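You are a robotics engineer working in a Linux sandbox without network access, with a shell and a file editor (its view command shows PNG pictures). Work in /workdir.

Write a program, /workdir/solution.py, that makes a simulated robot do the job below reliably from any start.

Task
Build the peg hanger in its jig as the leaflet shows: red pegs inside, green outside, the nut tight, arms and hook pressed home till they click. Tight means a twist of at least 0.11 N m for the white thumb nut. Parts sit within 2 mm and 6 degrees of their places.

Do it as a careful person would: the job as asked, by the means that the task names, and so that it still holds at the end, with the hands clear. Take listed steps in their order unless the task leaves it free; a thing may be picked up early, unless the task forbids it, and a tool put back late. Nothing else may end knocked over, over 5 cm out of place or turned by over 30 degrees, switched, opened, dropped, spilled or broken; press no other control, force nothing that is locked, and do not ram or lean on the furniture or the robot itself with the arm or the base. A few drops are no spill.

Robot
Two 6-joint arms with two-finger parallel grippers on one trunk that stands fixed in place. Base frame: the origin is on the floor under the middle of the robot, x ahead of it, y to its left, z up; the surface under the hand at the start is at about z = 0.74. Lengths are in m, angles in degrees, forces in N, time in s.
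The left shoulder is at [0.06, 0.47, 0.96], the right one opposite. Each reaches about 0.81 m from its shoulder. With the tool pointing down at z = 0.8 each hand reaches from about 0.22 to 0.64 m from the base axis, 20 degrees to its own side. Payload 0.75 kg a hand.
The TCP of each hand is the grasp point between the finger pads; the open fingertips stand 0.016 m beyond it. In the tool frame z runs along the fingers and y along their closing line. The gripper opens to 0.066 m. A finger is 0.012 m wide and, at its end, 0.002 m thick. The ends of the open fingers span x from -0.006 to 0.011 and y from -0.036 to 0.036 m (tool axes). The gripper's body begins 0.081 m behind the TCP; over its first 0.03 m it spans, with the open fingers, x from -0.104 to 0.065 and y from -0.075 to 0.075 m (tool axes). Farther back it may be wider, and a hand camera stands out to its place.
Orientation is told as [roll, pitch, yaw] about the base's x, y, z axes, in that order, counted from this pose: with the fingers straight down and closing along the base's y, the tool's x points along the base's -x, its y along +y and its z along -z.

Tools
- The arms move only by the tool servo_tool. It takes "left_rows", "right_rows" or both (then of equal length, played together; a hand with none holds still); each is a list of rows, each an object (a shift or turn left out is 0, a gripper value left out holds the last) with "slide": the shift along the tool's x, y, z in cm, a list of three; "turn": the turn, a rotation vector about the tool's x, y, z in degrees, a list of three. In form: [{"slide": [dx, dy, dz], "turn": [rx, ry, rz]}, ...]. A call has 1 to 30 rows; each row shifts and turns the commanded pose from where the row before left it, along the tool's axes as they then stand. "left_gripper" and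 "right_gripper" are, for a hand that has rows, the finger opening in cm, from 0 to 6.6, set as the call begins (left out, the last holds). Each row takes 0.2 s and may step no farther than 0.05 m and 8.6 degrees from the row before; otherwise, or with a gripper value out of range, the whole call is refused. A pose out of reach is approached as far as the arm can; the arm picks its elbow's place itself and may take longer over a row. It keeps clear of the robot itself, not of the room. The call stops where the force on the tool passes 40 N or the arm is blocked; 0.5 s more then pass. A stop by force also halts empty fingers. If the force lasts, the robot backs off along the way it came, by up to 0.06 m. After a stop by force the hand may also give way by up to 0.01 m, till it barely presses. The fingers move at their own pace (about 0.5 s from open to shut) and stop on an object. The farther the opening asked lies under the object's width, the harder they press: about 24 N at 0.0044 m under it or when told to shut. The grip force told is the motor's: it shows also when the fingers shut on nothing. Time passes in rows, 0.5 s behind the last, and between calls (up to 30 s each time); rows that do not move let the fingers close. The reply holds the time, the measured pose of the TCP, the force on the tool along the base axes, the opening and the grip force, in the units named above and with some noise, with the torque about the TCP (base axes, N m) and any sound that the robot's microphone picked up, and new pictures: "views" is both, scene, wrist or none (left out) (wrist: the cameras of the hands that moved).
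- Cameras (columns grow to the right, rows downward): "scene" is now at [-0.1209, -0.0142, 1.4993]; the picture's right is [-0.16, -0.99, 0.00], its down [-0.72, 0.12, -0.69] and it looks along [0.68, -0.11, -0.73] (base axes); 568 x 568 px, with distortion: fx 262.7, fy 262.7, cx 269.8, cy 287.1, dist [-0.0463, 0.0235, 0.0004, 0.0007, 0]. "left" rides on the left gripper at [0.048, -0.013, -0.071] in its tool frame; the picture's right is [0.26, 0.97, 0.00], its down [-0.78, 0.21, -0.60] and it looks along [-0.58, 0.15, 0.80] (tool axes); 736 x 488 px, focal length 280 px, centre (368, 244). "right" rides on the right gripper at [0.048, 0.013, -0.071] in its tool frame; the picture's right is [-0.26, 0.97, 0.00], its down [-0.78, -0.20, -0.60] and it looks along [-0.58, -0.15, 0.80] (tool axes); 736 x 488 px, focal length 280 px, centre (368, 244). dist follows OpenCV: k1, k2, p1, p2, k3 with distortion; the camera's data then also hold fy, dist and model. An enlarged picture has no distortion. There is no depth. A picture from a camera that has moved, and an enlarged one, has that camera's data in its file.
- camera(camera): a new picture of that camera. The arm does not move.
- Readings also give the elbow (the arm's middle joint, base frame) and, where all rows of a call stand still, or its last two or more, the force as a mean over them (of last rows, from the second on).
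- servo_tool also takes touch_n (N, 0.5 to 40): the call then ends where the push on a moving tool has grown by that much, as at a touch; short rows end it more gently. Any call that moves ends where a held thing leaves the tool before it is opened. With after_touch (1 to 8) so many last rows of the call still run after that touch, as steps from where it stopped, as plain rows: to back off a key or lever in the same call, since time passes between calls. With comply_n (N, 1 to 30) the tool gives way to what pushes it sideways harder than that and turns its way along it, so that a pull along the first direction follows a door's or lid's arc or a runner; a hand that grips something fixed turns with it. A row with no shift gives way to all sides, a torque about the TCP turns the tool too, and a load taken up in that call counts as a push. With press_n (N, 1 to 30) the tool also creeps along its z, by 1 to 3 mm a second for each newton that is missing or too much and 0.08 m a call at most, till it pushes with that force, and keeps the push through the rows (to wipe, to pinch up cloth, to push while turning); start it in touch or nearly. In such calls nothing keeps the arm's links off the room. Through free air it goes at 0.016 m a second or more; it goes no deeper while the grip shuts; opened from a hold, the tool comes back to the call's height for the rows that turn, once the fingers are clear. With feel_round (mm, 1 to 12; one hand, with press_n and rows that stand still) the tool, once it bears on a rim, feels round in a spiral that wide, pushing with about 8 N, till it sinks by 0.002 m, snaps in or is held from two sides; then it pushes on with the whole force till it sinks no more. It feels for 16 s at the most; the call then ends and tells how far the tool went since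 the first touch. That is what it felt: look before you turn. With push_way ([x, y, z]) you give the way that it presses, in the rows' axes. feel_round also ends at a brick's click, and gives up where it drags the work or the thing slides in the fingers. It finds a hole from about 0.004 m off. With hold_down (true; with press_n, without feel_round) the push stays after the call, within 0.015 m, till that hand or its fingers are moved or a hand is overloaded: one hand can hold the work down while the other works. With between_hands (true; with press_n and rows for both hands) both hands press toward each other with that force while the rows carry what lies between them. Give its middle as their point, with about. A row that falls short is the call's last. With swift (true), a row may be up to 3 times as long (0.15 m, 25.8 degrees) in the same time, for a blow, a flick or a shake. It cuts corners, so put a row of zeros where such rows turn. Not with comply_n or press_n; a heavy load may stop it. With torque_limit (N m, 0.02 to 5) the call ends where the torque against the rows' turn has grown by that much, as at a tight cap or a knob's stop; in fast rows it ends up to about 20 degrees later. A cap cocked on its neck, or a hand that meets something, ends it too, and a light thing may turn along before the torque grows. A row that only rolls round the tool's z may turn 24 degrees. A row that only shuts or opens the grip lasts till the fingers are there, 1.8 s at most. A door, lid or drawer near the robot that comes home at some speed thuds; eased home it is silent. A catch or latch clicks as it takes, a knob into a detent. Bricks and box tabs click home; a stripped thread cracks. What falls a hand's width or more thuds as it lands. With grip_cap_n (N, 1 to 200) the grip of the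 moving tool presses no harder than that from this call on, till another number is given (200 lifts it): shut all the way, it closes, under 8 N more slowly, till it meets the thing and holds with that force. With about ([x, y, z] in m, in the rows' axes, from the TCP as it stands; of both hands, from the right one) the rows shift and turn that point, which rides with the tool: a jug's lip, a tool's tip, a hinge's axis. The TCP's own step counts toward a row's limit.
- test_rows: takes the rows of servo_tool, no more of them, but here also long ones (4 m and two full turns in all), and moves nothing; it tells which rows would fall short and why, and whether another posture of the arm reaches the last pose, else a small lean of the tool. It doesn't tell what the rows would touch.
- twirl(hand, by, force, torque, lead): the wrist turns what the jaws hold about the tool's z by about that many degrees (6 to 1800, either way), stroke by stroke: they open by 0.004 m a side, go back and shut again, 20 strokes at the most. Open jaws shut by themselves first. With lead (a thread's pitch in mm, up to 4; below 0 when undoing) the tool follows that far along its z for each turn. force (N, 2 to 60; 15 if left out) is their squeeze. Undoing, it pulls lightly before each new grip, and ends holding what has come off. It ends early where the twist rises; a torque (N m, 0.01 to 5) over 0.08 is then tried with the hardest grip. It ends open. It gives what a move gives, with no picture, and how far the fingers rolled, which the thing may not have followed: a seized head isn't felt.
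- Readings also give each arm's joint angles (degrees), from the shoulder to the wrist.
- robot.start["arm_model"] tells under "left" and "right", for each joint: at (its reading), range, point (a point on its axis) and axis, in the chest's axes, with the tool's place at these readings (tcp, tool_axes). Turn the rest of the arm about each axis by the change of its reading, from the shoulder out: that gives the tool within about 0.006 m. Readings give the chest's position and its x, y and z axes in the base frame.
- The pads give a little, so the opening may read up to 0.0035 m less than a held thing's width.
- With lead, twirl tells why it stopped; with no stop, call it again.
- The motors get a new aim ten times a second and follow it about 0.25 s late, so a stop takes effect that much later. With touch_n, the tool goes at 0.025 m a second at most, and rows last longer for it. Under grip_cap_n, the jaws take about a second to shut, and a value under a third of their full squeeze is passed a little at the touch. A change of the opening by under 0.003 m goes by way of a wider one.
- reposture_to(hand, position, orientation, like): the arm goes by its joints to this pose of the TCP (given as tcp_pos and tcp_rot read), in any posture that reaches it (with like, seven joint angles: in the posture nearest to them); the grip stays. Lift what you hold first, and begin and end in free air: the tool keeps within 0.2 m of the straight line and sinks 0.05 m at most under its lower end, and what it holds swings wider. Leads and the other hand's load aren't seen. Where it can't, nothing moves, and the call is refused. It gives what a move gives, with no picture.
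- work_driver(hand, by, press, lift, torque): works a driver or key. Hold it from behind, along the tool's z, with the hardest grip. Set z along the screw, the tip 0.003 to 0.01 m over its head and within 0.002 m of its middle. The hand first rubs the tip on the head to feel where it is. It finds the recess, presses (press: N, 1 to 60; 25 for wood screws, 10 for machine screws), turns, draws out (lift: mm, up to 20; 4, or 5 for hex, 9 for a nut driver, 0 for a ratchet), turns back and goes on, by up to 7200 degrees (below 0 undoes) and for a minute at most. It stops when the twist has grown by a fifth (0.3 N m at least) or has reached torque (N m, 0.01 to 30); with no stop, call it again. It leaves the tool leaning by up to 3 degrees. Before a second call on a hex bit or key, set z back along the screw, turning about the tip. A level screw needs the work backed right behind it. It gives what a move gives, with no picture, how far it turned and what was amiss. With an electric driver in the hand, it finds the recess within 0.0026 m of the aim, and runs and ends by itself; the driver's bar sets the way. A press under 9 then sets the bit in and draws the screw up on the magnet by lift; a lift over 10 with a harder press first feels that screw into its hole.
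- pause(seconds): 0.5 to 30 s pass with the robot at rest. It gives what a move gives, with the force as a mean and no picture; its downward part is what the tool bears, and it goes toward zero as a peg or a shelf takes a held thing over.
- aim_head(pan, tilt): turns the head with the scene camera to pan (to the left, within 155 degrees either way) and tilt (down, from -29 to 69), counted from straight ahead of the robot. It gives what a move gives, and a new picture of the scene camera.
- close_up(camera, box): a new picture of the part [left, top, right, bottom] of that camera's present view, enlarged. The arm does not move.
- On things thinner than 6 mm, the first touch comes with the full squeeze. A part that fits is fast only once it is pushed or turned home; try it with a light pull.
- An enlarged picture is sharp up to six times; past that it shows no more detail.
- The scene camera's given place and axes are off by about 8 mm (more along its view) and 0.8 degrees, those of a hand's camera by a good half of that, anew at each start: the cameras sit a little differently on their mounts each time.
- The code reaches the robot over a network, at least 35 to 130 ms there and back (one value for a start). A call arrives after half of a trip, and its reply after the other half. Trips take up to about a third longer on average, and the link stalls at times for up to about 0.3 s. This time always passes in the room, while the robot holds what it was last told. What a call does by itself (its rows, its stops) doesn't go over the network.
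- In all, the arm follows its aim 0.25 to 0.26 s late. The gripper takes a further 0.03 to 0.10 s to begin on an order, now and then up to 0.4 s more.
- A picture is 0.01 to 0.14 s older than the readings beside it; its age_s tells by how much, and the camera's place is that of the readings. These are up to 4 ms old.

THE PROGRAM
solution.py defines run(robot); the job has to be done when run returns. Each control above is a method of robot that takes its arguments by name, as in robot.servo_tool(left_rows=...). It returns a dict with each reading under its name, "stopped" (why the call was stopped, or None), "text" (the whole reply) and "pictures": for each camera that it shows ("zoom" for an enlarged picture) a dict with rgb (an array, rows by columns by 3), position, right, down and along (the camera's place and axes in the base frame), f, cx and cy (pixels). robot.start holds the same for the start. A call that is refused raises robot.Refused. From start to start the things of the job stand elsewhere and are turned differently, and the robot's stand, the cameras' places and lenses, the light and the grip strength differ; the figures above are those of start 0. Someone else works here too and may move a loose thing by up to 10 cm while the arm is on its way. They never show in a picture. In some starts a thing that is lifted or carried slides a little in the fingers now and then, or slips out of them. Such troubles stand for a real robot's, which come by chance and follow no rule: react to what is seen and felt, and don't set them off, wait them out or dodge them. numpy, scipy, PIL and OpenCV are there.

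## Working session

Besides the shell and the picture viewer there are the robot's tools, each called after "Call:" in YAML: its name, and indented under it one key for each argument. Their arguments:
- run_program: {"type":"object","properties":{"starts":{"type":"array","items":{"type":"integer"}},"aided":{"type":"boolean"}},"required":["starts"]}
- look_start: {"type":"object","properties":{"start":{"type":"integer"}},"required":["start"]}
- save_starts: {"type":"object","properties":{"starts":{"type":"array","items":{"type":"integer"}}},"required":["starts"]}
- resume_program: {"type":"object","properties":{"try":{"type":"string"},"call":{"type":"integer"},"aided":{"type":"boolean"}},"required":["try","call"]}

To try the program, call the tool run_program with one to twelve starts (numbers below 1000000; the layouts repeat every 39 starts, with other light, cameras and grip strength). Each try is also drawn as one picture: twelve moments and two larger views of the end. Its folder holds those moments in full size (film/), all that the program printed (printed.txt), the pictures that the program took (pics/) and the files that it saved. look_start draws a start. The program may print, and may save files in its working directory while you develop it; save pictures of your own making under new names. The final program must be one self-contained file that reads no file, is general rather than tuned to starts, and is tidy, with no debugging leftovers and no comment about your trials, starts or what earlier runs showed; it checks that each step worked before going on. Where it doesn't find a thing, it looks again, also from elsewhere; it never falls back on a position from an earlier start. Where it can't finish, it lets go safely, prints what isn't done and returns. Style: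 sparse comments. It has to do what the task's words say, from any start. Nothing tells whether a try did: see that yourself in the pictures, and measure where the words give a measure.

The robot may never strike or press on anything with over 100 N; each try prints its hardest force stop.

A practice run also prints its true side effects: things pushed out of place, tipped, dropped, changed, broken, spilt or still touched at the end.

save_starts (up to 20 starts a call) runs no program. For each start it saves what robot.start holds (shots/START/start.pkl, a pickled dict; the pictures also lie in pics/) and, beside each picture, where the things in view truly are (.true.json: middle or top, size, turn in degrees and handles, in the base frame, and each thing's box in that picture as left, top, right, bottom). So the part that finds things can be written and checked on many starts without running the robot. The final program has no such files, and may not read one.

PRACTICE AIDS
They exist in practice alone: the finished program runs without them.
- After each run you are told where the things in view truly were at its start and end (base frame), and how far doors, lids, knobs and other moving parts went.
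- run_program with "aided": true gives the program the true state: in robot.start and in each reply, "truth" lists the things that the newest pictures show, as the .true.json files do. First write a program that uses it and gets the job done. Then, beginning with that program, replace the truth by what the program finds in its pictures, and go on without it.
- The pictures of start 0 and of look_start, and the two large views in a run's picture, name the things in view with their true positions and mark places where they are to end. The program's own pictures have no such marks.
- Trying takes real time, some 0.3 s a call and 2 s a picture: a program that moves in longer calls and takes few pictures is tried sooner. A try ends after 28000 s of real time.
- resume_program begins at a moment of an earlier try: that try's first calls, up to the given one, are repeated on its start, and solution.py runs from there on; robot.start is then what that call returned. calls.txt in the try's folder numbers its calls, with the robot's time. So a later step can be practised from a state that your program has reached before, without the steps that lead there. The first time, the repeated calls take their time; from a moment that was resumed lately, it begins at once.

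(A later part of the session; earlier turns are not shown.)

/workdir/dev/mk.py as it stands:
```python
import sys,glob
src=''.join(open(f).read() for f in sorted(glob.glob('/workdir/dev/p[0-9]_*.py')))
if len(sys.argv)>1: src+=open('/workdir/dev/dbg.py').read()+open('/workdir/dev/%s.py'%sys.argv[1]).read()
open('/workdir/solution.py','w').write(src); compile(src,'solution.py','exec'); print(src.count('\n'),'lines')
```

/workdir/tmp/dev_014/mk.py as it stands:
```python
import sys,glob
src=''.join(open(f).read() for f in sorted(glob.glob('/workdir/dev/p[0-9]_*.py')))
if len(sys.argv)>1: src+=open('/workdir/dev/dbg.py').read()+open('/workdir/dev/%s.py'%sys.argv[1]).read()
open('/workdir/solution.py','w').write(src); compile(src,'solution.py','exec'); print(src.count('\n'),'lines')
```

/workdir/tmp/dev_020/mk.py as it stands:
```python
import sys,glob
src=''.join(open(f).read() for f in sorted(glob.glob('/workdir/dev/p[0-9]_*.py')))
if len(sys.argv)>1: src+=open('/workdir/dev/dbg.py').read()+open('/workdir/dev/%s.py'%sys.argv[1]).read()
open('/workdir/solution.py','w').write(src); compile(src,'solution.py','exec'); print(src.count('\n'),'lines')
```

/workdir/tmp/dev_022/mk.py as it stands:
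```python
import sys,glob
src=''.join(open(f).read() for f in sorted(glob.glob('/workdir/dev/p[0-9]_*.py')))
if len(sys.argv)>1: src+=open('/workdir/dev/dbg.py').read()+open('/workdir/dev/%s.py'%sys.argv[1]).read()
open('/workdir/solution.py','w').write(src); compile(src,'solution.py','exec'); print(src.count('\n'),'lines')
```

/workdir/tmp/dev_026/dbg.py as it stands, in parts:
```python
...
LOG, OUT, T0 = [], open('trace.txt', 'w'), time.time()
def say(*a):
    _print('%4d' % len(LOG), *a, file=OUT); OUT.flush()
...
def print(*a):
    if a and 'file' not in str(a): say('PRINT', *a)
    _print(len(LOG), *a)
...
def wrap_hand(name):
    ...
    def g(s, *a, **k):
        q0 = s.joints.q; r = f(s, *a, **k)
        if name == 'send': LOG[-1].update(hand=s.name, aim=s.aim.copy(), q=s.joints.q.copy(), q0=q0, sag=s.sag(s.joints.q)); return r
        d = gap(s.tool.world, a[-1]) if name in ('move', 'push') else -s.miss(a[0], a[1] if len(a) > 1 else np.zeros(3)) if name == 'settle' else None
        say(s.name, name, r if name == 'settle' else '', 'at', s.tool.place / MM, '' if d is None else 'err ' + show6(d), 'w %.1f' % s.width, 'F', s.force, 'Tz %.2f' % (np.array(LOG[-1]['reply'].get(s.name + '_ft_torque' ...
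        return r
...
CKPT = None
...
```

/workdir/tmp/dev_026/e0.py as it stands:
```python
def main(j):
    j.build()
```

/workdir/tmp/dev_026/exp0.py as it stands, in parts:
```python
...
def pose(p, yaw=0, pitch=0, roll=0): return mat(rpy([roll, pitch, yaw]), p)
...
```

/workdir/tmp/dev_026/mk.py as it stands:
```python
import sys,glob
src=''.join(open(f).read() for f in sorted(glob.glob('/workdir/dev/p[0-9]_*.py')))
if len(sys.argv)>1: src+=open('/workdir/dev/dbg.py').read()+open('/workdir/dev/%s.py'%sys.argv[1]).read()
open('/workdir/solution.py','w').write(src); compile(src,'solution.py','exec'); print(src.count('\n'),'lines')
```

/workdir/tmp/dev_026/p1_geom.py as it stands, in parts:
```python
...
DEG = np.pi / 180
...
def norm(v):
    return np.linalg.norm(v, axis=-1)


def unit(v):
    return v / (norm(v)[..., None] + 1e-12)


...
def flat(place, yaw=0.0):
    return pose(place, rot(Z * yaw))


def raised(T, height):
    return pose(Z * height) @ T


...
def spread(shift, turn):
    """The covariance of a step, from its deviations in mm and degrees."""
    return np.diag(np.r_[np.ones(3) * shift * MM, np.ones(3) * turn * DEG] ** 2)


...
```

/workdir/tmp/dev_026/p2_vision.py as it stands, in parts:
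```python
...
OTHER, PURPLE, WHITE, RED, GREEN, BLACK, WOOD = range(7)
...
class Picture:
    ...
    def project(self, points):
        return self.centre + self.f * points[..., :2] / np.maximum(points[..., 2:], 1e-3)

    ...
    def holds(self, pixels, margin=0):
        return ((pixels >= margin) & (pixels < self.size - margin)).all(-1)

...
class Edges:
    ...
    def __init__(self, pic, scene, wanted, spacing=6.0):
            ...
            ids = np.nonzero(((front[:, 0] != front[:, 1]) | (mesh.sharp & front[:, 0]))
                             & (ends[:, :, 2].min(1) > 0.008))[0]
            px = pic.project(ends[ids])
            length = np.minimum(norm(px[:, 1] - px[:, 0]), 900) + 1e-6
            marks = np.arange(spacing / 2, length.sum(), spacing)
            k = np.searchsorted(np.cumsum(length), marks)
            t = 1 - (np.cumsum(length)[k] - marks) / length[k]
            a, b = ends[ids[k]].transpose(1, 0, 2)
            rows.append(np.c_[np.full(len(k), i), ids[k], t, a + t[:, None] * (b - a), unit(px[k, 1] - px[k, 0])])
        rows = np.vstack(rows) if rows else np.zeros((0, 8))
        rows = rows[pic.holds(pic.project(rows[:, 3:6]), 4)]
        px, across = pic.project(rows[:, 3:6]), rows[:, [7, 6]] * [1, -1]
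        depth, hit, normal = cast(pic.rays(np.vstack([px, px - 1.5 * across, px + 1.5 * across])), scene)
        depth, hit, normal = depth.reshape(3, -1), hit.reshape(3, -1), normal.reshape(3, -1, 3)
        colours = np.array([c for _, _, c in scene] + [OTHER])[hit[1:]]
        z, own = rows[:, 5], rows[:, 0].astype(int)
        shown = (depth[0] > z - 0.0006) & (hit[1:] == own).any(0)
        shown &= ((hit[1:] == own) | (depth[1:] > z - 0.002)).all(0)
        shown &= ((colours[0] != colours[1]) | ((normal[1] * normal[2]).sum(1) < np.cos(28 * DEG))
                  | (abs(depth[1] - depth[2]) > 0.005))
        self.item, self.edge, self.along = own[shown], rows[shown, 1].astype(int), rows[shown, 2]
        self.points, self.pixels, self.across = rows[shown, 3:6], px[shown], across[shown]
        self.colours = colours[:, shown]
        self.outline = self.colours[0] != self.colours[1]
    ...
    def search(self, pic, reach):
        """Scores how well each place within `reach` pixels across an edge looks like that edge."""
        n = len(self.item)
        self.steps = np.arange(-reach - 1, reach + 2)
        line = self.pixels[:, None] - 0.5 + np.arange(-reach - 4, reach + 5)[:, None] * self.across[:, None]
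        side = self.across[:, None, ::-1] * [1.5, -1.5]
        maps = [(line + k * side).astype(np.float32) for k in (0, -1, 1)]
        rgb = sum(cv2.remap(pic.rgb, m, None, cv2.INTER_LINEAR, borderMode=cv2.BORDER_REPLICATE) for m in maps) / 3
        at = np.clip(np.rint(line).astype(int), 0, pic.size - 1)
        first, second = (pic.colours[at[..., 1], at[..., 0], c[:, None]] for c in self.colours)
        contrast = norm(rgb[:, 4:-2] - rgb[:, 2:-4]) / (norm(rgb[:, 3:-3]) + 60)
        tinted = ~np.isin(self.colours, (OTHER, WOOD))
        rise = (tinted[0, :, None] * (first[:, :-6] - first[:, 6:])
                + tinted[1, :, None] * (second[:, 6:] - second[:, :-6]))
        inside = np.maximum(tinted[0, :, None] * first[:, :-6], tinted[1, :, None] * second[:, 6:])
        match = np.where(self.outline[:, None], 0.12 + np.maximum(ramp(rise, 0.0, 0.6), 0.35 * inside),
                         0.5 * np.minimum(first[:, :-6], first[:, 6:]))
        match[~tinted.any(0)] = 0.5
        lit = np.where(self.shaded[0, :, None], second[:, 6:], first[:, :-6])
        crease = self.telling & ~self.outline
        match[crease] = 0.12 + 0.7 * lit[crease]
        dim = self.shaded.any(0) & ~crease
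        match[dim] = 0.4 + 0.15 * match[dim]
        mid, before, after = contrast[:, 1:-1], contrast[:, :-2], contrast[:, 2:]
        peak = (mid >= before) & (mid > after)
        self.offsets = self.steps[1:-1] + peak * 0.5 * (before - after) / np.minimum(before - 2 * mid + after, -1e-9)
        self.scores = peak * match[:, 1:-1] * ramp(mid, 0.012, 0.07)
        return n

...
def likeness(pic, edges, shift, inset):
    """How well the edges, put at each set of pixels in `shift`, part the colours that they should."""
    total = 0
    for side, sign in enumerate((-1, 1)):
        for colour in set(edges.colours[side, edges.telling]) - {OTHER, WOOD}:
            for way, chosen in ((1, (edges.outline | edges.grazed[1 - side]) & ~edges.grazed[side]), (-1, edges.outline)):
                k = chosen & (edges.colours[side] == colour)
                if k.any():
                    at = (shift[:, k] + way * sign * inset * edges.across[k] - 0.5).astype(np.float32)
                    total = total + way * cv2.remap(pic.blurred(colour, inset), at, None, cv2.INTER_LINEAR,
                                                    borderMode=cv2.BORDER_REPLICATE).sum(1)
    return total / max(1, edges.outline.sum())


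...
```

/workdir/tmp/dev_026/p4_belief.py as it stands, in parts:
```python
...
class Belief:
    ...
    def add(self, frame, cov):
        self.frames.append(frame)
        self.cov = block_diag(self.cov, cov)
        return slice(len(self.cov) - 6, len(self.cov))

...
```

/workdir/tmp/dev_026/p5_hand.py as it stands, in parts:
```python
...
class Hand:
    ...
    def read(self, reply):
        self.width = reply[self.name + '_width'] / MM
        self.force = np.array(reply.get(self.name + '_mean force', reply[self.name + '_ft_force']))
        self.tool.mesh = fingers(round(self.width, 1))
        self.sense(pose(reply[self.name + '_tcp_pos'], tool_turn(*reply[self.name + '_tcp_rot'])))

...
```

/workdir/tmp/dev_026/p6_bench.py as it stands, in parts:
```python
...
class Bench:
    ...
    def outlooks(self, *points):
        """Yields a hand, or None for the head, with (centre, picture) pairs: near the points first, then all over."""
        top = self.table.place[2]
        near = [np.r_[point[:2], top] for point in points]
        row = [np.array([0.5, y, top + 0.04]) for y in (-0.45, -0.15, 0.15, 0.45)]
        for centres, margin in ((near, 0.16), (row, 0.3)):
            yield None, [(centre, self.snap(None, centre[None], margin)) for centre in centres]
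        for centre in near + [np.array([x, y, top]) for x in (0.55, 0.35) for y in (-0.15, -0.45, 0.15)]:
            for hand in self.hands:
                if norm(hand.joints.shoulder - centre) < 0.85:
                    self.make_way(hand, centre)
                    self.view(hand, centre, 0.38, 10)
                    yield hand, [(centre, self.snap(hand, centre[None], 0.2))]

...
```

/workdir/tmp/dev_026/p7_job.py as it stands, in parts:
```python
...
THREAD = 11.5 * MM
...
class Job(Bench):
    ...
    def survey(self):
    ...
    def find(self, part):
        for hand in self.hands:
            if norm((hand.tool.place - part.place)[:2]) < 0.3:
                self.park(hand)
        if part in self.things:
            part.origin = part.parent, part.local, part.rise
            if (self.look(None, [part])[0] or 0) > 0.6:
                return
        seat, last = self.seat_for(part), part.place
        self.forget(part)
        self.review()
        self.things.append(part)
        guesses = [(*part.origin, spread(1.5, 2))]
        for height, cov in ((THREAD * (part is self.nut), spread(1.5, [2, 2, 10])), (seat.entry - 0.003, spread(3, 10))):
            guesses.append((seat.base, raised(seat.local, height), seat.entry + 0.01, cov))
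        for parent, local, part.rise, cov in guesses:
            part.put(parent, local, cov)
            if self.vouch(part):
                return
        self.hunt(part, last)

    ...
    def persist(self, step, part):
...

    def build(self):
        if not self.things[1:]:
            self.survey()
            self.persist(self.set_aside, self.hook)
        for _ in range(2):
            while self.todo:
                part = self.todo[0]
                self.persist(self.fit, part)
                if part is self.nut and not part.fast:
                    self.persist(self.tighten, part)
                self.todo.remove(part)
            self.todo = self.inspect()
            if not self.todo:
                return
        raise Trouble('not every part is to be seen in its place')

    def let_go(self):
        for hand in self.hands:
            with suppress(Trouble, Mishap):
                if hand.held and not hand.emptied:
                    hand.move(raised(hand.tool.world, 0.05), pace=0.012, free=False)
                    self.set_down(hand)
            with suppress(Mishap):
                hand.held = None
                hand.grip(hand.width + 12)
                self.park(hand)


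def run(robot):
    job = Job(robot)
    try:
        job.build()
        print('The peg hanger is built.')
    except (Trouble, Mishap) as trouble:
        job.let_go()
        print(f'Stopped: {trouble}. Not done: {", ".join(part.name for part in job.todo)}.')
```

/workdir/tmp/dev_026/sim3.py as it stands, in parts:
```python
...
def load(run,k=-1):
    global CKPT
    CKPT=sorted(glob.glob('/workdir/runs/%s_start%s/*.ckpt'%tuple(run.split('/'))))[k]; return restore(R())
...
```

```bash
cd /workdir; for r in 014 015 016 017 020 022 026; do for d in runs/${r}_start*; do t=$d/trace.txt; [ -f $t ] || continue; x=$(grep -E 'PRINT|heard: (thud|[^s])|HUNT|left the tool|leaves' $t | cut -c1-110 | head -6 | tr '\n' '|'); [ -n "$x" ] && echo "$d: $x"; done; done; ls runs | cut -c1-3 | uniq -c | tr '\n' ' '; du -sh runs; df -h /workdir | tail -1
```

```text
runs/014_start2:  616    !! servo_tool ['heard: thud'] None|
runs/015_start10:  189 PRINT the arm does not go in; trying again| 260 PRINT the place for the arm is not where it was; trying again| 275 PRINT the place for the arm is not where it was; trying again| 290 PRINT the place for the arm is not where it was; trying again| 315 PRINT the place for the arm is not where it was; trying again| 427 PRINT the arm does not go in; trying again|
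runs/015_start11:  125 PRINT the arm does not go in; trying again| 155    !! servo_tool ['heard: thud', 'stopped in row 12 (right hand): the held thing left the tool; the comma| 155 PRINT the arm slipped out; trying again| 228 PRINT the arm does not go in; trying again| 336 PRINT the arm does not go in; trying again| 390 PRINT the right arm did not follow; trying again|
runs/015_start12:  174 PRINT the place for the arm is not where it was; trying again| 285 PRINT the arm does not go in; trying again| 341 PRINT the place for the arm is not where it was; trying again| 359    !! servo_tool ['heard: thud', 'stops so far: 1, the hardest at 40 N'] None| 368 >> HUNT arm | 491 PRINT the arm does not go in; trying again|
runs/015_start3:  206 PRINT the arm does not go in; trying again| 307 PRINT the arm does not go in; trying again| 424 PRINT the arm does not go in; trying again| 495 PRINT the place for the arm is not where it was; trying again| 630 PRINT the arm does not go in; trying again| 740 PRINT the arm does not go in; trying again|
runs/015_start4:  173 PRINT the arm does not click; trying again| 191 PRINT the arm is not to be seen in the fingers; trying again| 219 >> HUNT arm | 221    !! servo_tool ['heard: thud'] None| 232 PRINT <run_path>.Trouble: there is no way to grip the arm|
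runs/015_start5:  144 PRINT the place for the arm is not where it was; trying again| 160 PRINT <run_path>.Trouble: the hub is not to be seen in its jig|
runs/015_start6:  181 PRINT the arm does not go in; trying again| 268 PRINT the place for the arm is not where it was; trying again| 294 PRINT the place for the arm is not where it was; trying again| 333 PRINT the place for the arm is not where it was; trying again| 439 PRINT the arm does not go in; trying again| 547 PRINT the arm does not go in; trying again|
runs/015_start7:  196 PRINT the arm does not go in; trying again| 314 PRINT the arm does not go in; trying again| 417 PRINT the arm does not go in; trying again| 520 PRINT the arm does not go in; trying again| 536 PRINT the left arm did not follow; trying again| 567 PRINT the place for the arm is not where it was; trying again|
runs/015_start8:  188 PRINT the arm does not go in; trying again| 261 PRINT the arm does not go in; trying again| 334 PRINT the place for the arm is not where it was; trying again| 385 PRINT the place for the arm is not where it was; trying again| 399 PRINT the place for the arm is not where it was; trying again| 417 PRINT the arm is not to be seen in the fingers; trying again|
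runs/015_start9:  175 PRINT the place for the arm is not where it was; trying again| 236 PRINT the place for the arm is not where it was; trying again| 251 PRINT the place for the arm is not where it was; trying again| 266 PRINT the place for the arm is not where it was; trying again| 281 PRINT the place for the arm is not where it was; trying again| 379 PRINT the arm does not go in; trying again|
runs/016_start12:  664 PRINT the green peg sticks; trying again|
runs/016_start4:  321 PRINT the cover disc sticks; trying again|
runs/017_start0:  559 >> HUNT red peg |
runs/017_start10:  309 PRINT the cover disc sticks; trying again| 393 PRINT the thumb nut is not seated; trying again| 404 >> HUNT thumb nut | 410 PRINT <run_path>.Trouble: there is no way to grip the thumb nut|
runs/017_start11:  176 PRINT the arm slipped out; trying again| 177    !! servo_tool ['stopped in row 1 (left hand): the held thing left the tool; the commanded pose is now |
runs/017_start13:  354 PRINT the thumb nut is not where it was; trying again| 364 >> HUNT thumb nut |
runs/017_start15:  284    !! servo_tool ['stopped in row 7 (left hand): the held thing left the tool; the commanded pose is now | 284 PRINT the cover disc slipped out; trying again| 294 PRINT the cover disc is not where it was; trying again| 303 PRINT the cover disc is not where it was; trying again| 312 PRINT the cover disc is not where it was; trying again| 321 PRINT the cover disc is not where it was; trying again|
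runs/017_start3:  361 PRINT the thumb nut sticks; trying again|
runs/017_start8:  645 PRINT the green peg sticks; trying again|
runs/020_start16:  316 PRINT Trying again: the cover disc is not where it was.| 326 >> HUNT cover disc |
runs/020_start18:  496 PRINT Trying again: the place for the thumb nut is not where it was.| 563 PRINT Trying again: the place for the red peg is not where it was.| 662 PRINT Trying again: the red peg is not seated.| 681 PRINT Trying again: the place for the red peg is not where it was.| 750 PRINT Trying again: the place for the red peg is not where it was.| 819 PRINT Trying again: the place for the red peg is not where it was.|
runs/020_start19:  696 PRINT Trying again: the green peg sticks.|
runs/020_start41:  726 PRINT Trying again: the green peg is not seated.|
runs/022_start47:  620 PRINT Trying again: the red peg slipped out.| 621    !! servo_tool ['stopped in row 2 (right hand): the held thing left the tool; the commanded pose is now|
runs/022_start52:  365 PRINT Trying again: the thumb nut is not where it was.| 376 >> HUNT thumb nut |
runs/022_start57:   71 >> HUNT hook | 798 PRINT Trying again: there is no way to grip the hook.| 800 PRINT Trying again: there is no way to grip the hook.| 802 PRINT Trying again: there is no way to grip the hook.| 804 PRINT Trying again: there is no way to grip the hook.| 806 PRINT Trying again: there is no way to grip the hook.|
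      1 002       1 003       4 004       1 005       1 006       2 007       2 008       1 009       1 010       1 011       1 012       4 013       4 014      10 015       3 016      12 017      12 018       8 019      12 020       1 021      12 022      12 023       9 024       1 025      12 026 15G	runs
/dev/vda        252G   17G   65G  21% /
```

```bash
cd /workdir/dev; grep -l Traceback ../runs/0{17,18,19,20,21,22,23,24,25,26}_start*/trace.txt; cat p[0-9]_*.py > /workdir/tmp/all.py; awk 'length>120{print FILENAME": "FNR": "length}' p[0-9]_*.py; python3 - <<'E'
import ast,re,collections
src=open('/workdir/tmp/all.py').read()
t=ast.parse(src)
words=collections.Counter(re.findall(r'[A-Za-z_][A-Za-z_0-9]*',src))
defs=set()
for n in ast.walk(t):
    if isinstance(n,(ast.FunctionDef,ast.ClassDef)): defs.add(n.name)
    if isinstance(n,ast.Name) and isinstance(n.ctx,ast.Store): defs.add(n.id)
    if isinstance(n,ast.Attribute) and isinstance(n.ctx,ast.Store): defs.add(n.attr)
    if isinstance(n,ast.arg): defs.add(n.arg)
print('once:',[d for d in defs if words[d]<2])
# attributes stored but never loaded
st={n.attr for n in ast.walk(t) if isinstance(n,ast.Attribute) and isinstance(n.ctx,ast.Store)}
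ld={n.attr for n in ast.walk(t) if isinstance(n,ast.Attribute) and isinstance(n.ctx,ast.Load)}
print('attr unused:',st-ld)
for f in ast.walk(t):
    if isinstance(f,ast.FunctionDef):
        s={n.id for n in ast.walk(f) if isinstance(n,ast.Name) and isinstance(n.ctx,ast.Store)}|{a.arg for a in f.args.args}
        l={n.id for n in ast.walk(f) if isinstance(n,ast.Name) and isinstance(n.ctx,ast.Load)}
        u=s-l-{'_','self'}
        if u: print(f.name,u)
        if f.name not in ld and f.name not in {n.id for n in ast.walk(t) if isinstance(n,ast.Name) and isinstance(n.ctx,ast.Load)}: print('uncalled',f.name)
E
grep -n "^ *#" p[0-9]_*.py | head -30; for k in 0:559 13:354; do s=${k%:*}; n=${k#*:}; grep -E '>>|PLAN|SPOT|PRINT|!!' ../runs/017_start$s/trace.txt | awk -v n=$n '$1>n-12 && $1<n+25' | cut -c1-170; echo; done
```

```text
../runs/017_start10/trace.txt
../runs/023_start10/trace.txt
../runs/023_start11/trace.txt
../runs/023_start3/trace.txt
../runs/023_start4/trace.txt
../runs/023_start5/trace.txt
../runs/023_start9/trace.txt
p2_vision.py: 188: 122
p4_belief.py: 158: 121
p6_bench.py: 242: 123
p6_bench.py: 371: 121
p7_job.py: 173: 121
p7_job.py: 457: 121
once: ['run']
attr unused: {'along', 'edge', 'force'}
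uncalled run
p1_geom.py:17:# ---------------------------------------------------------------- poses
p1_geom.py:104:# ---------------------------------------------------------------- meshes (sizes in mm)
p2_vision.py:3:# ---------------------------------------------------------------- pictures
p3_things.py:3:# ---------------------------------------------------------------- the things
p4_belief.py:3:# ---------------------------------------------------------------- what is known
p5_hand.py:3:# ---------------------------------------------------------------- the hands
p6_bench.py:3:# ---------------------------------------------------------------- the bench
p7_job.py:3:# ---------------------------------------------------------------- the job
p7_job.py:75:    # ------------------------------------------------------------ finding
p7_job.py:202:    # ------------------------------------------------------------ carrying
p7_job.py:350:    # ------------------------------------------------------------ fitting
p7_job.py:441:    # ------------------------------------------------------------ the nut
p7_job.py:509:    # ------------------------------------------------------------ the leaflet's steps
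 553 >> FIND red peg 
 554 >> REVIEW
 559 >> HUNT red peg 
 560 SPOT red peg None 0.99 [306.2 -24.9 746.2] up [-9.9 -1.   1.2] [0.91, 0.93, 0.99, 0.99, 0.49, 0.49, 0.49, 0.84, 0.95, 0.96, 0.79, 0.49] 0.8
 562 SPOT red peg right 0.93 [306.1 -23.9 745.6] up [-9.7 -2.1  1.1] [0.93, 0.93, 0.93, 0.93, 0.31, 0.28, 0.29, 0.29, 0.13, 0.2, 0.18, 0.19] 1.3
 565 PLAN red peg left at [283.5 -19.1 749.2] lean 4 yaw 166
 565 >> PICK red peg left 
 576 >> LAY left 

 344 >> LAY left 
 351 >> FIND thumb nut 
 352 PLAN thumb nut right at [300.6  30.8 739.8] lean 12 yaw 105
 352 >> PICK thumb nut right 
 354 PRINT the thumb nut is not where it was; trying again
 354 >> WITHDRAW
 355 >> REVIEW
 358 >> FIT thumb nut 
 358 >> FIND thumb nut 
 359 >> REVIEW
 364 >> HUNT thumb nut 
 365 SPOT thumb nut None 1.0 [324.1  81.3 743.8] up [ 0.3  0.1 10. ] [0.46, 1.0, 0.22, 0.22, 0.21, 0.29, 0.2, 0.26, 0.28, 0.09, 0.09, 0.11, 0.09, 0.12, 0.11, 0.08] 1.9
 367 SPOT thumb nut left 0.93 [323.2  79.9 746.1] up [ 0.  0. 10.] [0.72, 0.93, np.float64(0.0), np.float64(0.0), 0.45, 0.24, 0.31, np.float64(0.0), 0.19, np.float64(0.0)
 370 PLAN thumb nut right at [322.9  81.2 740.1] lean 12 yaw 76
 370 >> PICK thumb nut right 
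```

```bash
cd /workdir; tail -n 40 runs/023_start10/trace.txt | grep -A8 Traceback | cut -c1-150| tail -4;  grep -A12 Traceback runs/023_start10/trace.txt | tail -4 | cut -c1-150; grep -A14 Traceback runs/017_start10/trace.txt | grep -E 'Error|Trouble'; grep -E '>>|PLAN|SPOT|PRINT|!!' runs/017_start0/trace.txt | awk '$1>525 && $1<660' | cut -c1-150 | head -50; for k in 017_start11:176 017_start15:284 022_start47:620; do s=${k%:*}; n=${k#*:}; awk -v n=$n '$1>n-4 && $1<n+3' runs/$s/trace.txt | cut -c1-200; echo; done
```

```text
               ~~~~~~~~~^^^^^^^^^
  File "solution.py", line 1932, in g
    d = gap(s.tool.world, a[-1]) if name in ('move', 'push') else -s.miss(a[0], a[1] if len(a) > 1 else np.zeros(3)) if name == 'settle' else None
        ~~~^^^^^^^^^^^^^^^^^^^^^
 526 >> LOWER right  
 536 >> FIT red peg 
 536 >> FIND red peg 
 537 PLAN red peg right at [ 510.7 -418.2  815.3] lean 24 yaw 14
 537 >> PICK red peg right 
 545 >> SET_DOWN right
 545 >> LAY right 
 553 >> FIND red peg 
 554 >> REVIEW
 559 >> HUNT red peg 
 560 SPOT red peg None 0.99 [306.2 -24.9 746.2] up [-9.9 -1.   1.2] [0.91, 0.93, 0.99, 0.99, 0.49, 0.49, 0.49, 0.84, 0.95, 0.96, 0.79, 0.49] 0.8
 562 SPOT red peg right 0.93 [306.1 -23.9 745.6] up [-9.7 -2.1  1.1] [0.93, 0.93, 0.93, 0.93, 0.31, 0.28, 0.29, 0.29, 0.13, 0.2, 0.18, 0.19] 1.3
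 565 PLAN red peg left at [283.5 -19.1 749.2] lean 4 yaw 166
 565 >> PICK red peg left 
 576 >> LAY left 
 584 >> FIND red peg 
 585 PLAN red peg right at [391.3  31.  750.8] lean 40 yaw 121
 585 >> PICK red peg right 
 595 >> ENTER right 
 607 >> LOWER right  
 617 >> FIT red peg 
 617 >> FIND red peg 
 618 PLAN red peg right at [ 510.9 -468.1  815.4] lean 0 yaw 73
 618 >> PICK red peg right 
 628 >> ENTER right 
 642 >> LOWER right  
 652 >> FIT red peg 
 652 >> FIND red peg 
 653 PLAN red peg right at [ 510.5 -517.9  815.7] lean 0 yaw 88
 653 >> PICK red peg right 
 173 left trim  at [581.7 135.1 775.3]  w 26.9 F [-3.6  1.6 -1.1] Tz -0.07 asked [ 2.6 -2.4  2.3]
 174 left trim  at [583.9 133.5 778.3]  w 26.9 F [-1.1  1.1 -0.2] Tz -0.08 asked [ 1.3 -0.7  1.7]
 174 left settle False at [583.9 133.5 778.3] err [ 1.  -1.   1.4] mm [-0.   0.6  0. ] deg w 26.9 F [-1.1  1.1 -0.2] Tz -0.08 
 175 left grip  at [584.7 133.2 779.5]  w 12.1 F [-3.8  3.1 -0.1] Tz -0.05 
 176 PRINT the arm slipped out; trying again
 176 CKPT c0176
 176 >> WITHDRAW
 177    !! servo_tool ['stopped in row 1 (left hand): the held thing left the tool; the commanded pose is now the measured one'] stopped in row 1 (left hand): the held thing left the tool; the command
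 177 left move  at [584.  133.2 802.6] err [ -0.4  -0.1 -74.8] mm [-0.1  0.1  0.1] deg w 0.0 F [-6.   4.6 -0.2] Tz -0.04 
 177 >> REVIEW
 178 left move  at [ 337.5  498.5 1008.5] err [-2.5  0.3 -1.6] mm [ 0.4 -0.3 -0.3] deg w 0.0 F [ 4.  -0.3  1.2] Tz -0.07 

 281 left move  at [507.3 243.2 789.8] err [-1.7  1.  -2.2] mm [0.1 0.3 0.2] deg w 56.6 F [ 1.5 -0.7 -3.4] Tz -0.06 
 282    see left cover disc 0.94 [-0.1  0.  -0.1] mm [ 0.1  0.4 -0.3] deg 
 282 >> LAY left 
 284    !! servo_tool ['stopped in row 7 (left hand): the held thing left the tool; the commanded pose is now the measured one'] stopped in row 7 (left hand): the held thing left the tool; the command
 284 PRINT the cover disc slipped out; trying again
 284 CKPT c0284
 284 >> WITHDRAW
 285 left move  at [328.1  32.  853.5] err [-1.6  0.8 -2.6] mm [0.3 0.3 0.3] deg w 0.0 F [ 0.3  1.2 -2.6] Tz 0.01 
 285 >> REVIEW
 286 left move  at [ 338.2  498.  1008.9] err [-1.8 -0.3 -1.1] mm [ 0.  -0.2  0. ] deg w 0.0 F [4.4 0.1 1.2] Tz 0.03 

 617    see left arm 0.88 [ 0.2 -0.   0.1] mm [ 0.  0. -0.] deg 
 617    see left red peg 0.92 [ 0.1  0.3 -0.1] mm [-0.7  1.4 -0.9] deg 
 617 REL red peg tip [ 0.  -0.4 54.6] turn [0.1 0.2 1.4]
 617 >> LOWER right  
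 618 right move  at [ 545.2 -224.7  904.6] err [-0.3  2.2  1.7] mm [ 0.3 -0.3  0.3] deg w 20.4 F [0.3 0.7 0.7] Tz -0.04 
 618 REL red peg tip [-0.1 -2.7 46.1] turn [-0.4  0.3  0.3]
 619 right move  at [ 544.6 -225.4  894.4] err [-1.2  1.5  2.1] mm [ 0.3 -0.2  0.4] deg w 20.4 F [1.1 1.  2. ] Tz -0.05 
 619 REL red peg tip [ 0.9 -1.9 35.9] turn [-0.3  0.2  0.4]
 620 PRINT Trying again: the red peg slipped out.
 620 CKPT c0620
 620 >> WITHDRAW
 621    !! servo_tool ['stopped in row 2 (right hand): the held thing left the tool; the commanded pose is now the measured one'] stopped in row 2 (right hand): the held thing left the tool; the comma
 621 right move  at [ 546.  -225.8  883.5] err [  0.5  -0.2 -75.4] mm [-0.1 -0.1 -0. ] deg w 0.0 F [1.8 1.8 0.6] Tz -0.03 
 621 >> REVIEW
 622 left move  at [ 334.5  497.6 1010.2] err [-5.5 -0.6  0.2] mm [-0.4 -0.4  0.5] deg w 66.0 F [3.8 0.4 0.8] Tz 0.06 
```

```bash
cd /workdir/dev; sed -n '188p' p2_vision.py; sed -n '158p' p4_belief.py; sed -n '242p;371p' p6_bench.py; sed -n '173p;457p' p7_job.py; grep -n "self.force\|\.along\|\.edge\b\|self.steps\|return n$" p[0-9]_*.py; grep -n "s.force\|\.force" dbg.py | cut -c1-60; diff -rq /workdir/dev /workdir/tmp/dev_026 | head
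```

```text
            for way, chosen in ((1, (edges.outline | edges.grazed[1 - side]) & ~edges.grazed[side]), (-1, edges.outline)):
    """The edges of a body, or of all that rides on it, fitted to a picture. `slack` is a frame and more doubt for it."""
        meetings, taking = meetings[taking.min(1, initial=np.inf) < np.inf], taking[taking.min(1, initial=np.inf) < np.inf]
        """Searches a picture for a part lying about, in any of its rests and on anything. Gives the best (fit, pose)."""
        for height, cov in ((THREAD * (part is self.nut), spread(1.5, [2, 2, 10])), (seat.entry - 0.003, spread(3, 10))):
        """Grips the nut. Gives a function that rolls it on from there, pressing a little so as never to lift the hub."""
p2_vision.py:122:        self.item, self.edge, self.along = own[shown], rows[shown, 1].astype(int), rows[shown, 2]
p2_vision.py:133:        self.steps = np.arange(-reach - 1, reach + 2)
p2_vision.py:155:        self.offsets = self.steps[1:-1] + peak * 0.5 * (before - after) / np.minimum(before - 2 * mid + after, -1e-9)
p2_vision.py:157:        return n
p5_hand.py:54:        self.force = np.array(reply.get(self.name + '_mean force', reply[self.name + '_ft_force']))
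66:        say(s.name, name, r if name == 'settle' else '', 
```

```bash
cd /workdir/dev; python3 - <<'E'
def sub(f,a,b):
    s=open(f).read(); assert s.count(a)==1,(f,a,s.count(a)); open(f,'w').write(s.replace(a,b))
f='p2_vision.py'
sub(f,"""            rows.append(np.c_[np.full(len(k), i), ids[k], t, a + t[:, None] * (b - a), unit(px[k, 1] - px[k, 0])])
        rows = np.vstack(rows) if rows else np.zeros((0, 8))
        rows = rows[pic.holds(pic.project(rows[:, 3:6]), 4)]
        px, across = pic.project(rows[:, 3:6]), rows[:, [7, 6]] * [1, -1]
""","""            rows.append(np.c_[a + t[:, None] * (b - a), unit(px[k, 1] - px[k, 0]), np.full(len(k), i)])
        rows = np.vstack(rows) if rows else np.zeros((0, 6))
        rows = rows[pic.holds(pic.project(rows[:, :3]), 4)]
        px, across = pic.project(rows[:, :3]), rows[:, [4, 3]] * [1, -1]
""")
sub(f,"z, own = rows[:, 5], rows[:, 0].astype(int)","z, own = rows[:, 2], rows[:, 5].astype(int)")
sub(f,"""        self.item, self.edge, self.along = own[shown], rows[shown, 1].astype(int), rows[shown, 2]
        self.points, self.pixels, self.across = rows[shown, 3:6], px[shown], across[shown]
""","""        self.item, self.points, self.pixels, self.across = own[shown], rows[shown, :3], px[shown], across[shown]
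""")
sub(f,"""        n = len(self.item)
        self.steps = np.arange(-reach - 1, reach + 2)
""","")
sub(f,"""        self.offsets = self.steps[1:-1] + peak * 0.5 * (before - after) / np.minimum(before - 2 * mid + after, -1e-9)
""","""        vertex = 0.5 * (before - after) / np.minimum(before - 2 * mid + after, -1e-9)
        self.offsets = np.arange(-reach, reach + 1) + peak * vertex
""")
sub(f,"        return n\n","")
sub(f,"""    for side, sign in enumerate((-1, 1)):
        for colour in set(edges.colours[side, edges.telling]) - {OTHER, WOOD}:
            for way, chosen in ((1, (edges.outline | edges.grazed[1 - side]) & ~edges.grazed[side]), (-1, edges.outline)):
""","""    for side, sign in enumerate((-1, 1)):
        plain = (edges.outline | edges.grazed[1 - side]) & ~edges.grazed[side]
        for colour in set(edges.colours[side, edges.telling]) - {OTHER, WOOD}:
            for way, chosen in ((1, plain), (-1, edges.outline)):
""")
sub('p4_belief.py','''"""The edges of a body, or of all that rides on it, fitted to a picture. `slack` is a frame and more doubt for it."""''',
 '''"""The edges of a body, or of its riders, fitted to a picture. `slack` is a frame and more doubt for it."""''')
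sub('p5_hand.py',"        self.force = np.array(reply.get(self.name + '_mean force', reply[self.name + '_ft_force']))\n","")
f='p6_bench.py'
sub(f,"""        meetings, taking = meetings[taking.min(1, initial=np.inf) < np.inf], taking[taking.min(1, initial=np.inf) < np.inf]
""","""        reached = np.isfinite(taking).any(1)
        meetings, taking = meetings[reached], taking[reached]
""")
sub(f,'''"""Searches a picture for a part lying about, in any of its rests and on anything. Gives the best (fit, pose)."""''',
 '''"""Searches a picture for a part lying about, in any rest and on anything. Gives the best (fit, pose)."""''')
sub(f,"for y in (-0.15, -0.45, 0.15)]:","for y in (-0.15, 0.15, -0.45, 0.45)]:")
f='p7_job.py'
sub(f,"""        guesses = [(*part.origin, spread(1.5, 2))]
        for height, cov in ((THREAD * (part is self.nut), spread(1.5, [2, 2, 10])), (seat.entry - 0.003, spread(3, 10))):
            guesses.append((seat.base, raised(seat.local, height), seat.entry + 0.01, cov))
        for parent, local, part.rise, cov in guesses:
""","""        seated, perched = raised(seat.local, THREAD * (part is self.nut)), raised(seat.local, seat.entry - 0.003)
        for parent, local, part.rise, cov in ((*part.origin, spread(1.5, 2)),
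                                              (seat.base, seated, seat.entry + 0.01, spread(1.5, [2, 2, 10])),
                                              (seat.base, perched, seat.entry + 0.01, spread(3, 10))):
""")
sub(f,'''"""Grips the nut. Gives a function that rolls it on from there, pressing a little so as never to lift the hub."""''',
 '''"""Grips the nut. Gives a function that rolls it on from there, pressing a little to keep the hub down."""''')
sub(f,"""    def build(self):
        if not self.things[1:]:
            self.survey()
            self.persist(self.set_aside, self.hook)
        for _ in range(2):
""","""    def prepare(self):
        self.survey()
        self.persist(self.set_aside, self.hook)

    def build(self):
        for _ in range(2):
""")
sub(f,"""            with suppress(Trouble, Mishap):
                if hand.held""","""            with suppress(Exception):
                if hand.held""")
sub(f,"""    try:
        job.build()
        print('The peg hanger is built.')
    except (Trouble, Mishap) as trouble:
""","""    try:
        job.prepare()
        job.build()
        print('The peg hanger is built.')
    except Exception as trouble:
""")
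sub('dbg.py',"'F', s.force,","'F', np.array(LOG[-1]['reply'].get(s.name + '_mean force', LOG[-1]['reply'].get(s.name + '_ft_force', Z * 0))),")
open('e0.py','w').write("def main(j):\n    if not CKPT: j.prepare()\n    j.build()\n")
E
awk 'length>120{print FILENAME": "FNR": "length}' p[0-9]_*.py; sed -n 1,40p sim3.py; cat e8.py | head -40
```

```text
import sys,pickle,os,glob
os.chdir('/workdir/tmp'); exec(open('/workdir/solution.py').read())
class R: start={}
say=_print
def load(run,k=-1):
    global CKPT
    CKPT=sorted(glob.glob('/workdir/runs/%s_start%s/*.ckpt'%tuple(run.split('/'))))[k]; return restore(R())
if __name__=='__main__':
  for run in sys.argv[1:]:
    j=load(run); part=j.todo[0]; seat=j.seat_for(part); say(run,part.name,part.middle/MM,'up',part.world[2,:3]*10,'axis',part.world[:3,2]*10,'low',part.points[:,2].min()/MM,'table',j.table.place[2]/MM,'hook',j.hook.middle/MM)
    for pinch in dict.fromkeys((part.kind.pinch,*part.kind.spares)):
        holds=grasps(part.mesh,pinch,part.world)
        if not len(holds): continue
        for h in j.hands:
            c=h.toil(part.world@holds,0.025); ok=np.nonzero(c<np.inf)[0]
            cr=np.array([j.crowding(part.world@holds[i],pinch.width+14,j.obstacles()) for i in ok])
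            say('  ',pinch.width,h.name,len(holds),'reach',len(ok),'free',(cr<np.inf).sum(),'best',np.sort(cr+c[ok])[:4])
    say('  spots',len(list(j.free_spots(part,part.rest))))
    if not part.upright: say('  passes',len(j.passes(part,seat.goals,seat.drop)))
def which(j):
    for s in range(20):
        try: st = pickle.load(open('/workdir/shots/%d/start.pkl' % s, 'rb'))
        except Exception: continue
        if norm(np.array(st['left_tcp_pos']) - j.robot.start['left_tcp_pos']) + norm(np.array(st['right_tcp_pos']) - j.robot.start['right_tcp_pos']) < 0.003: return s
def drop(j, hand, T):
    part = hand.held
    if T is not None: j.travel(hand, T)
    say('DROP', part.name, part.place / MM)
    hand.held = None; hand.grip(66, 5); hand.move(backed(hand.tool.world, 0.04), free=False); hand.grip(0, 4); hand.move(backed(hand.tool.world, -0.005), free=False)
    hand.held = part
    raise Mishap('dropped on purpose')
def side(place, roll, yaw): return pose(place, rot(X * roll * DEG) @ tool_turn(0, 0, yaw))
def once(name, target, action):
    f, done = getattr(Job, name), []
    def g(s, *a):
        hand = [h for h in s.hands if h.held is target]
        if hand and not done: done.append(1); action(hand[0])
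        return f(s, *a)
    setattr(Job, name, g)
def main(j):
    s = which(j); say('START', s)
    A, R, G = j.arms, j.reds, j.greens
    over = lambda h, dx, dy, dz: pose((dx, dy, dz)) @ h.tool.world
    seat = lambda h, dx, dy, dz: pose((dx, dy, 0)) @ j.seat_for(h.held).tool(h, j.seat_for(h.held).entry + dz)
    todo, name, target, T = {
        0: ([A[0], R[0]], 'enter', R[0], lambda h: over(h, -0.005, 0.03, 0.03)),
        1: ([A[0], G[0]], 'enter', G[0], lambda h: seat(h, -0.1, -0.08, 0.02)),
        3: ([A[0]], 'enter', A[0], lambda h: side((0.38, -0.28, 0.82), 45, 0)),
        5: ([A[0], A[3], j.disc], 'enter', j.disc, lambda h: seat(h, -0.03, -0.035, 0.02)),
        6: ([j.nut], 'enter', j.nut, lambda h: side((0.37, -0.28, 0.81), 62, 90)),
        7: ([A[0], R[0]], 'enter', R[0], lambda h: over(h, 0.012, 0.02, 0.01)),
        8: ([A[0]], 'enter', A[0], lambda h: seat(h, -0.01, -0.012, 0.015)),
        10: ([A[0], A[3], j.disc, j.nut], 'enter', j.nut, lambda h: seat(h, 0.003, 0.002, 0.004)),
    }[s]
    j.todo = list(todo) + [j.hook]
    once(name, target, lambda h: drop(j, h, T(h)))
    j.survey(); j.persist(j.set_aside, j.hook)
    for part in todo:
        j.persist(j.fit, part); j.todo.remove(part)
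```

```bash
cd /workdir/dev; cat > e12.py <<'E'
def which(j):
    for s in range(20):
        try: st = pickle.load(open('/workdir/shots/%d/start.pkl' % s, 'rb'))
        except Exception: continue
        if norm(np.array(st['left_tcp_pos']) - j.robot.start['left_tcp_pos']) + norm(np.array(st['right_tcp_pos']) - j.robot.start['right_tcp_pos']) < 0.003: return s
def main(j):
    s = which(j); say('START', s)
    A, R, G = j.arms, j.reds, j.greens
    todo, name, target, holder, d = {
        0: ([A[0], A[1]], 'pick', A[0], j.board, (-0.03, 0.06, 0)),
        1: ([A[0], A[1], A[2], A[3], j.disc], 'pick', A[2], j.board, (-0.05, -0.08, 10)),
        2: ([A[0], A[1], R[0], R[1], G[0]], 'pick', R[0], j.rack, (0, -0.05, 0)),
        3: ([A[0], A[1], R[0], R[1], G[0]], 'pick', R[1], j.rack, (-0.06, 0.07, -8)),
        4: ([A[0], A[1]], 'enter', A[0], j.jig, (-0.07, 0.05, 0)),
        5: ([A[0], A[1], R[0], R[1]], 'enter', R[0], j.jig, (0.02, -0.09, 8)),
        6: ([A[0], A[1], A[2]], 'enter', A[1], j.jig, (0.0, 0.04, 0)),
        7: ([A[0], A[1], R[0], R[1], G[0]], 'pick', R[0], j.rack, (0.08, 0.0, 0)),
    }[s]
    f, done = getattr(Job, name), []
    def g(self, *a):
        if not done and (a[0] is target or getattr(a[0], 'held', None) is target):
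            done.append(1); say('SHIFT', holder.name, d)
            holder.local = pose((d[0], d[1], 0)) @ holder.local @ flat((0, 0, 0), d[2] * DEG)
        return f(self, *a)
    setattr(Job, name, g)
    j.todo = list(todo) + [j.hook]
    j.prepare()
    for part in todo:
        j.persist(j.fit, part); j.todo.remove(part)
    print('done')
E
python3 mk.py e12; ls ../shots | tr '\n' ' '
```

```text
2026 lines
0 1 10 11 12 13 14 15 16 17 18 19 2 3 4 5 6 7 8 9 
```

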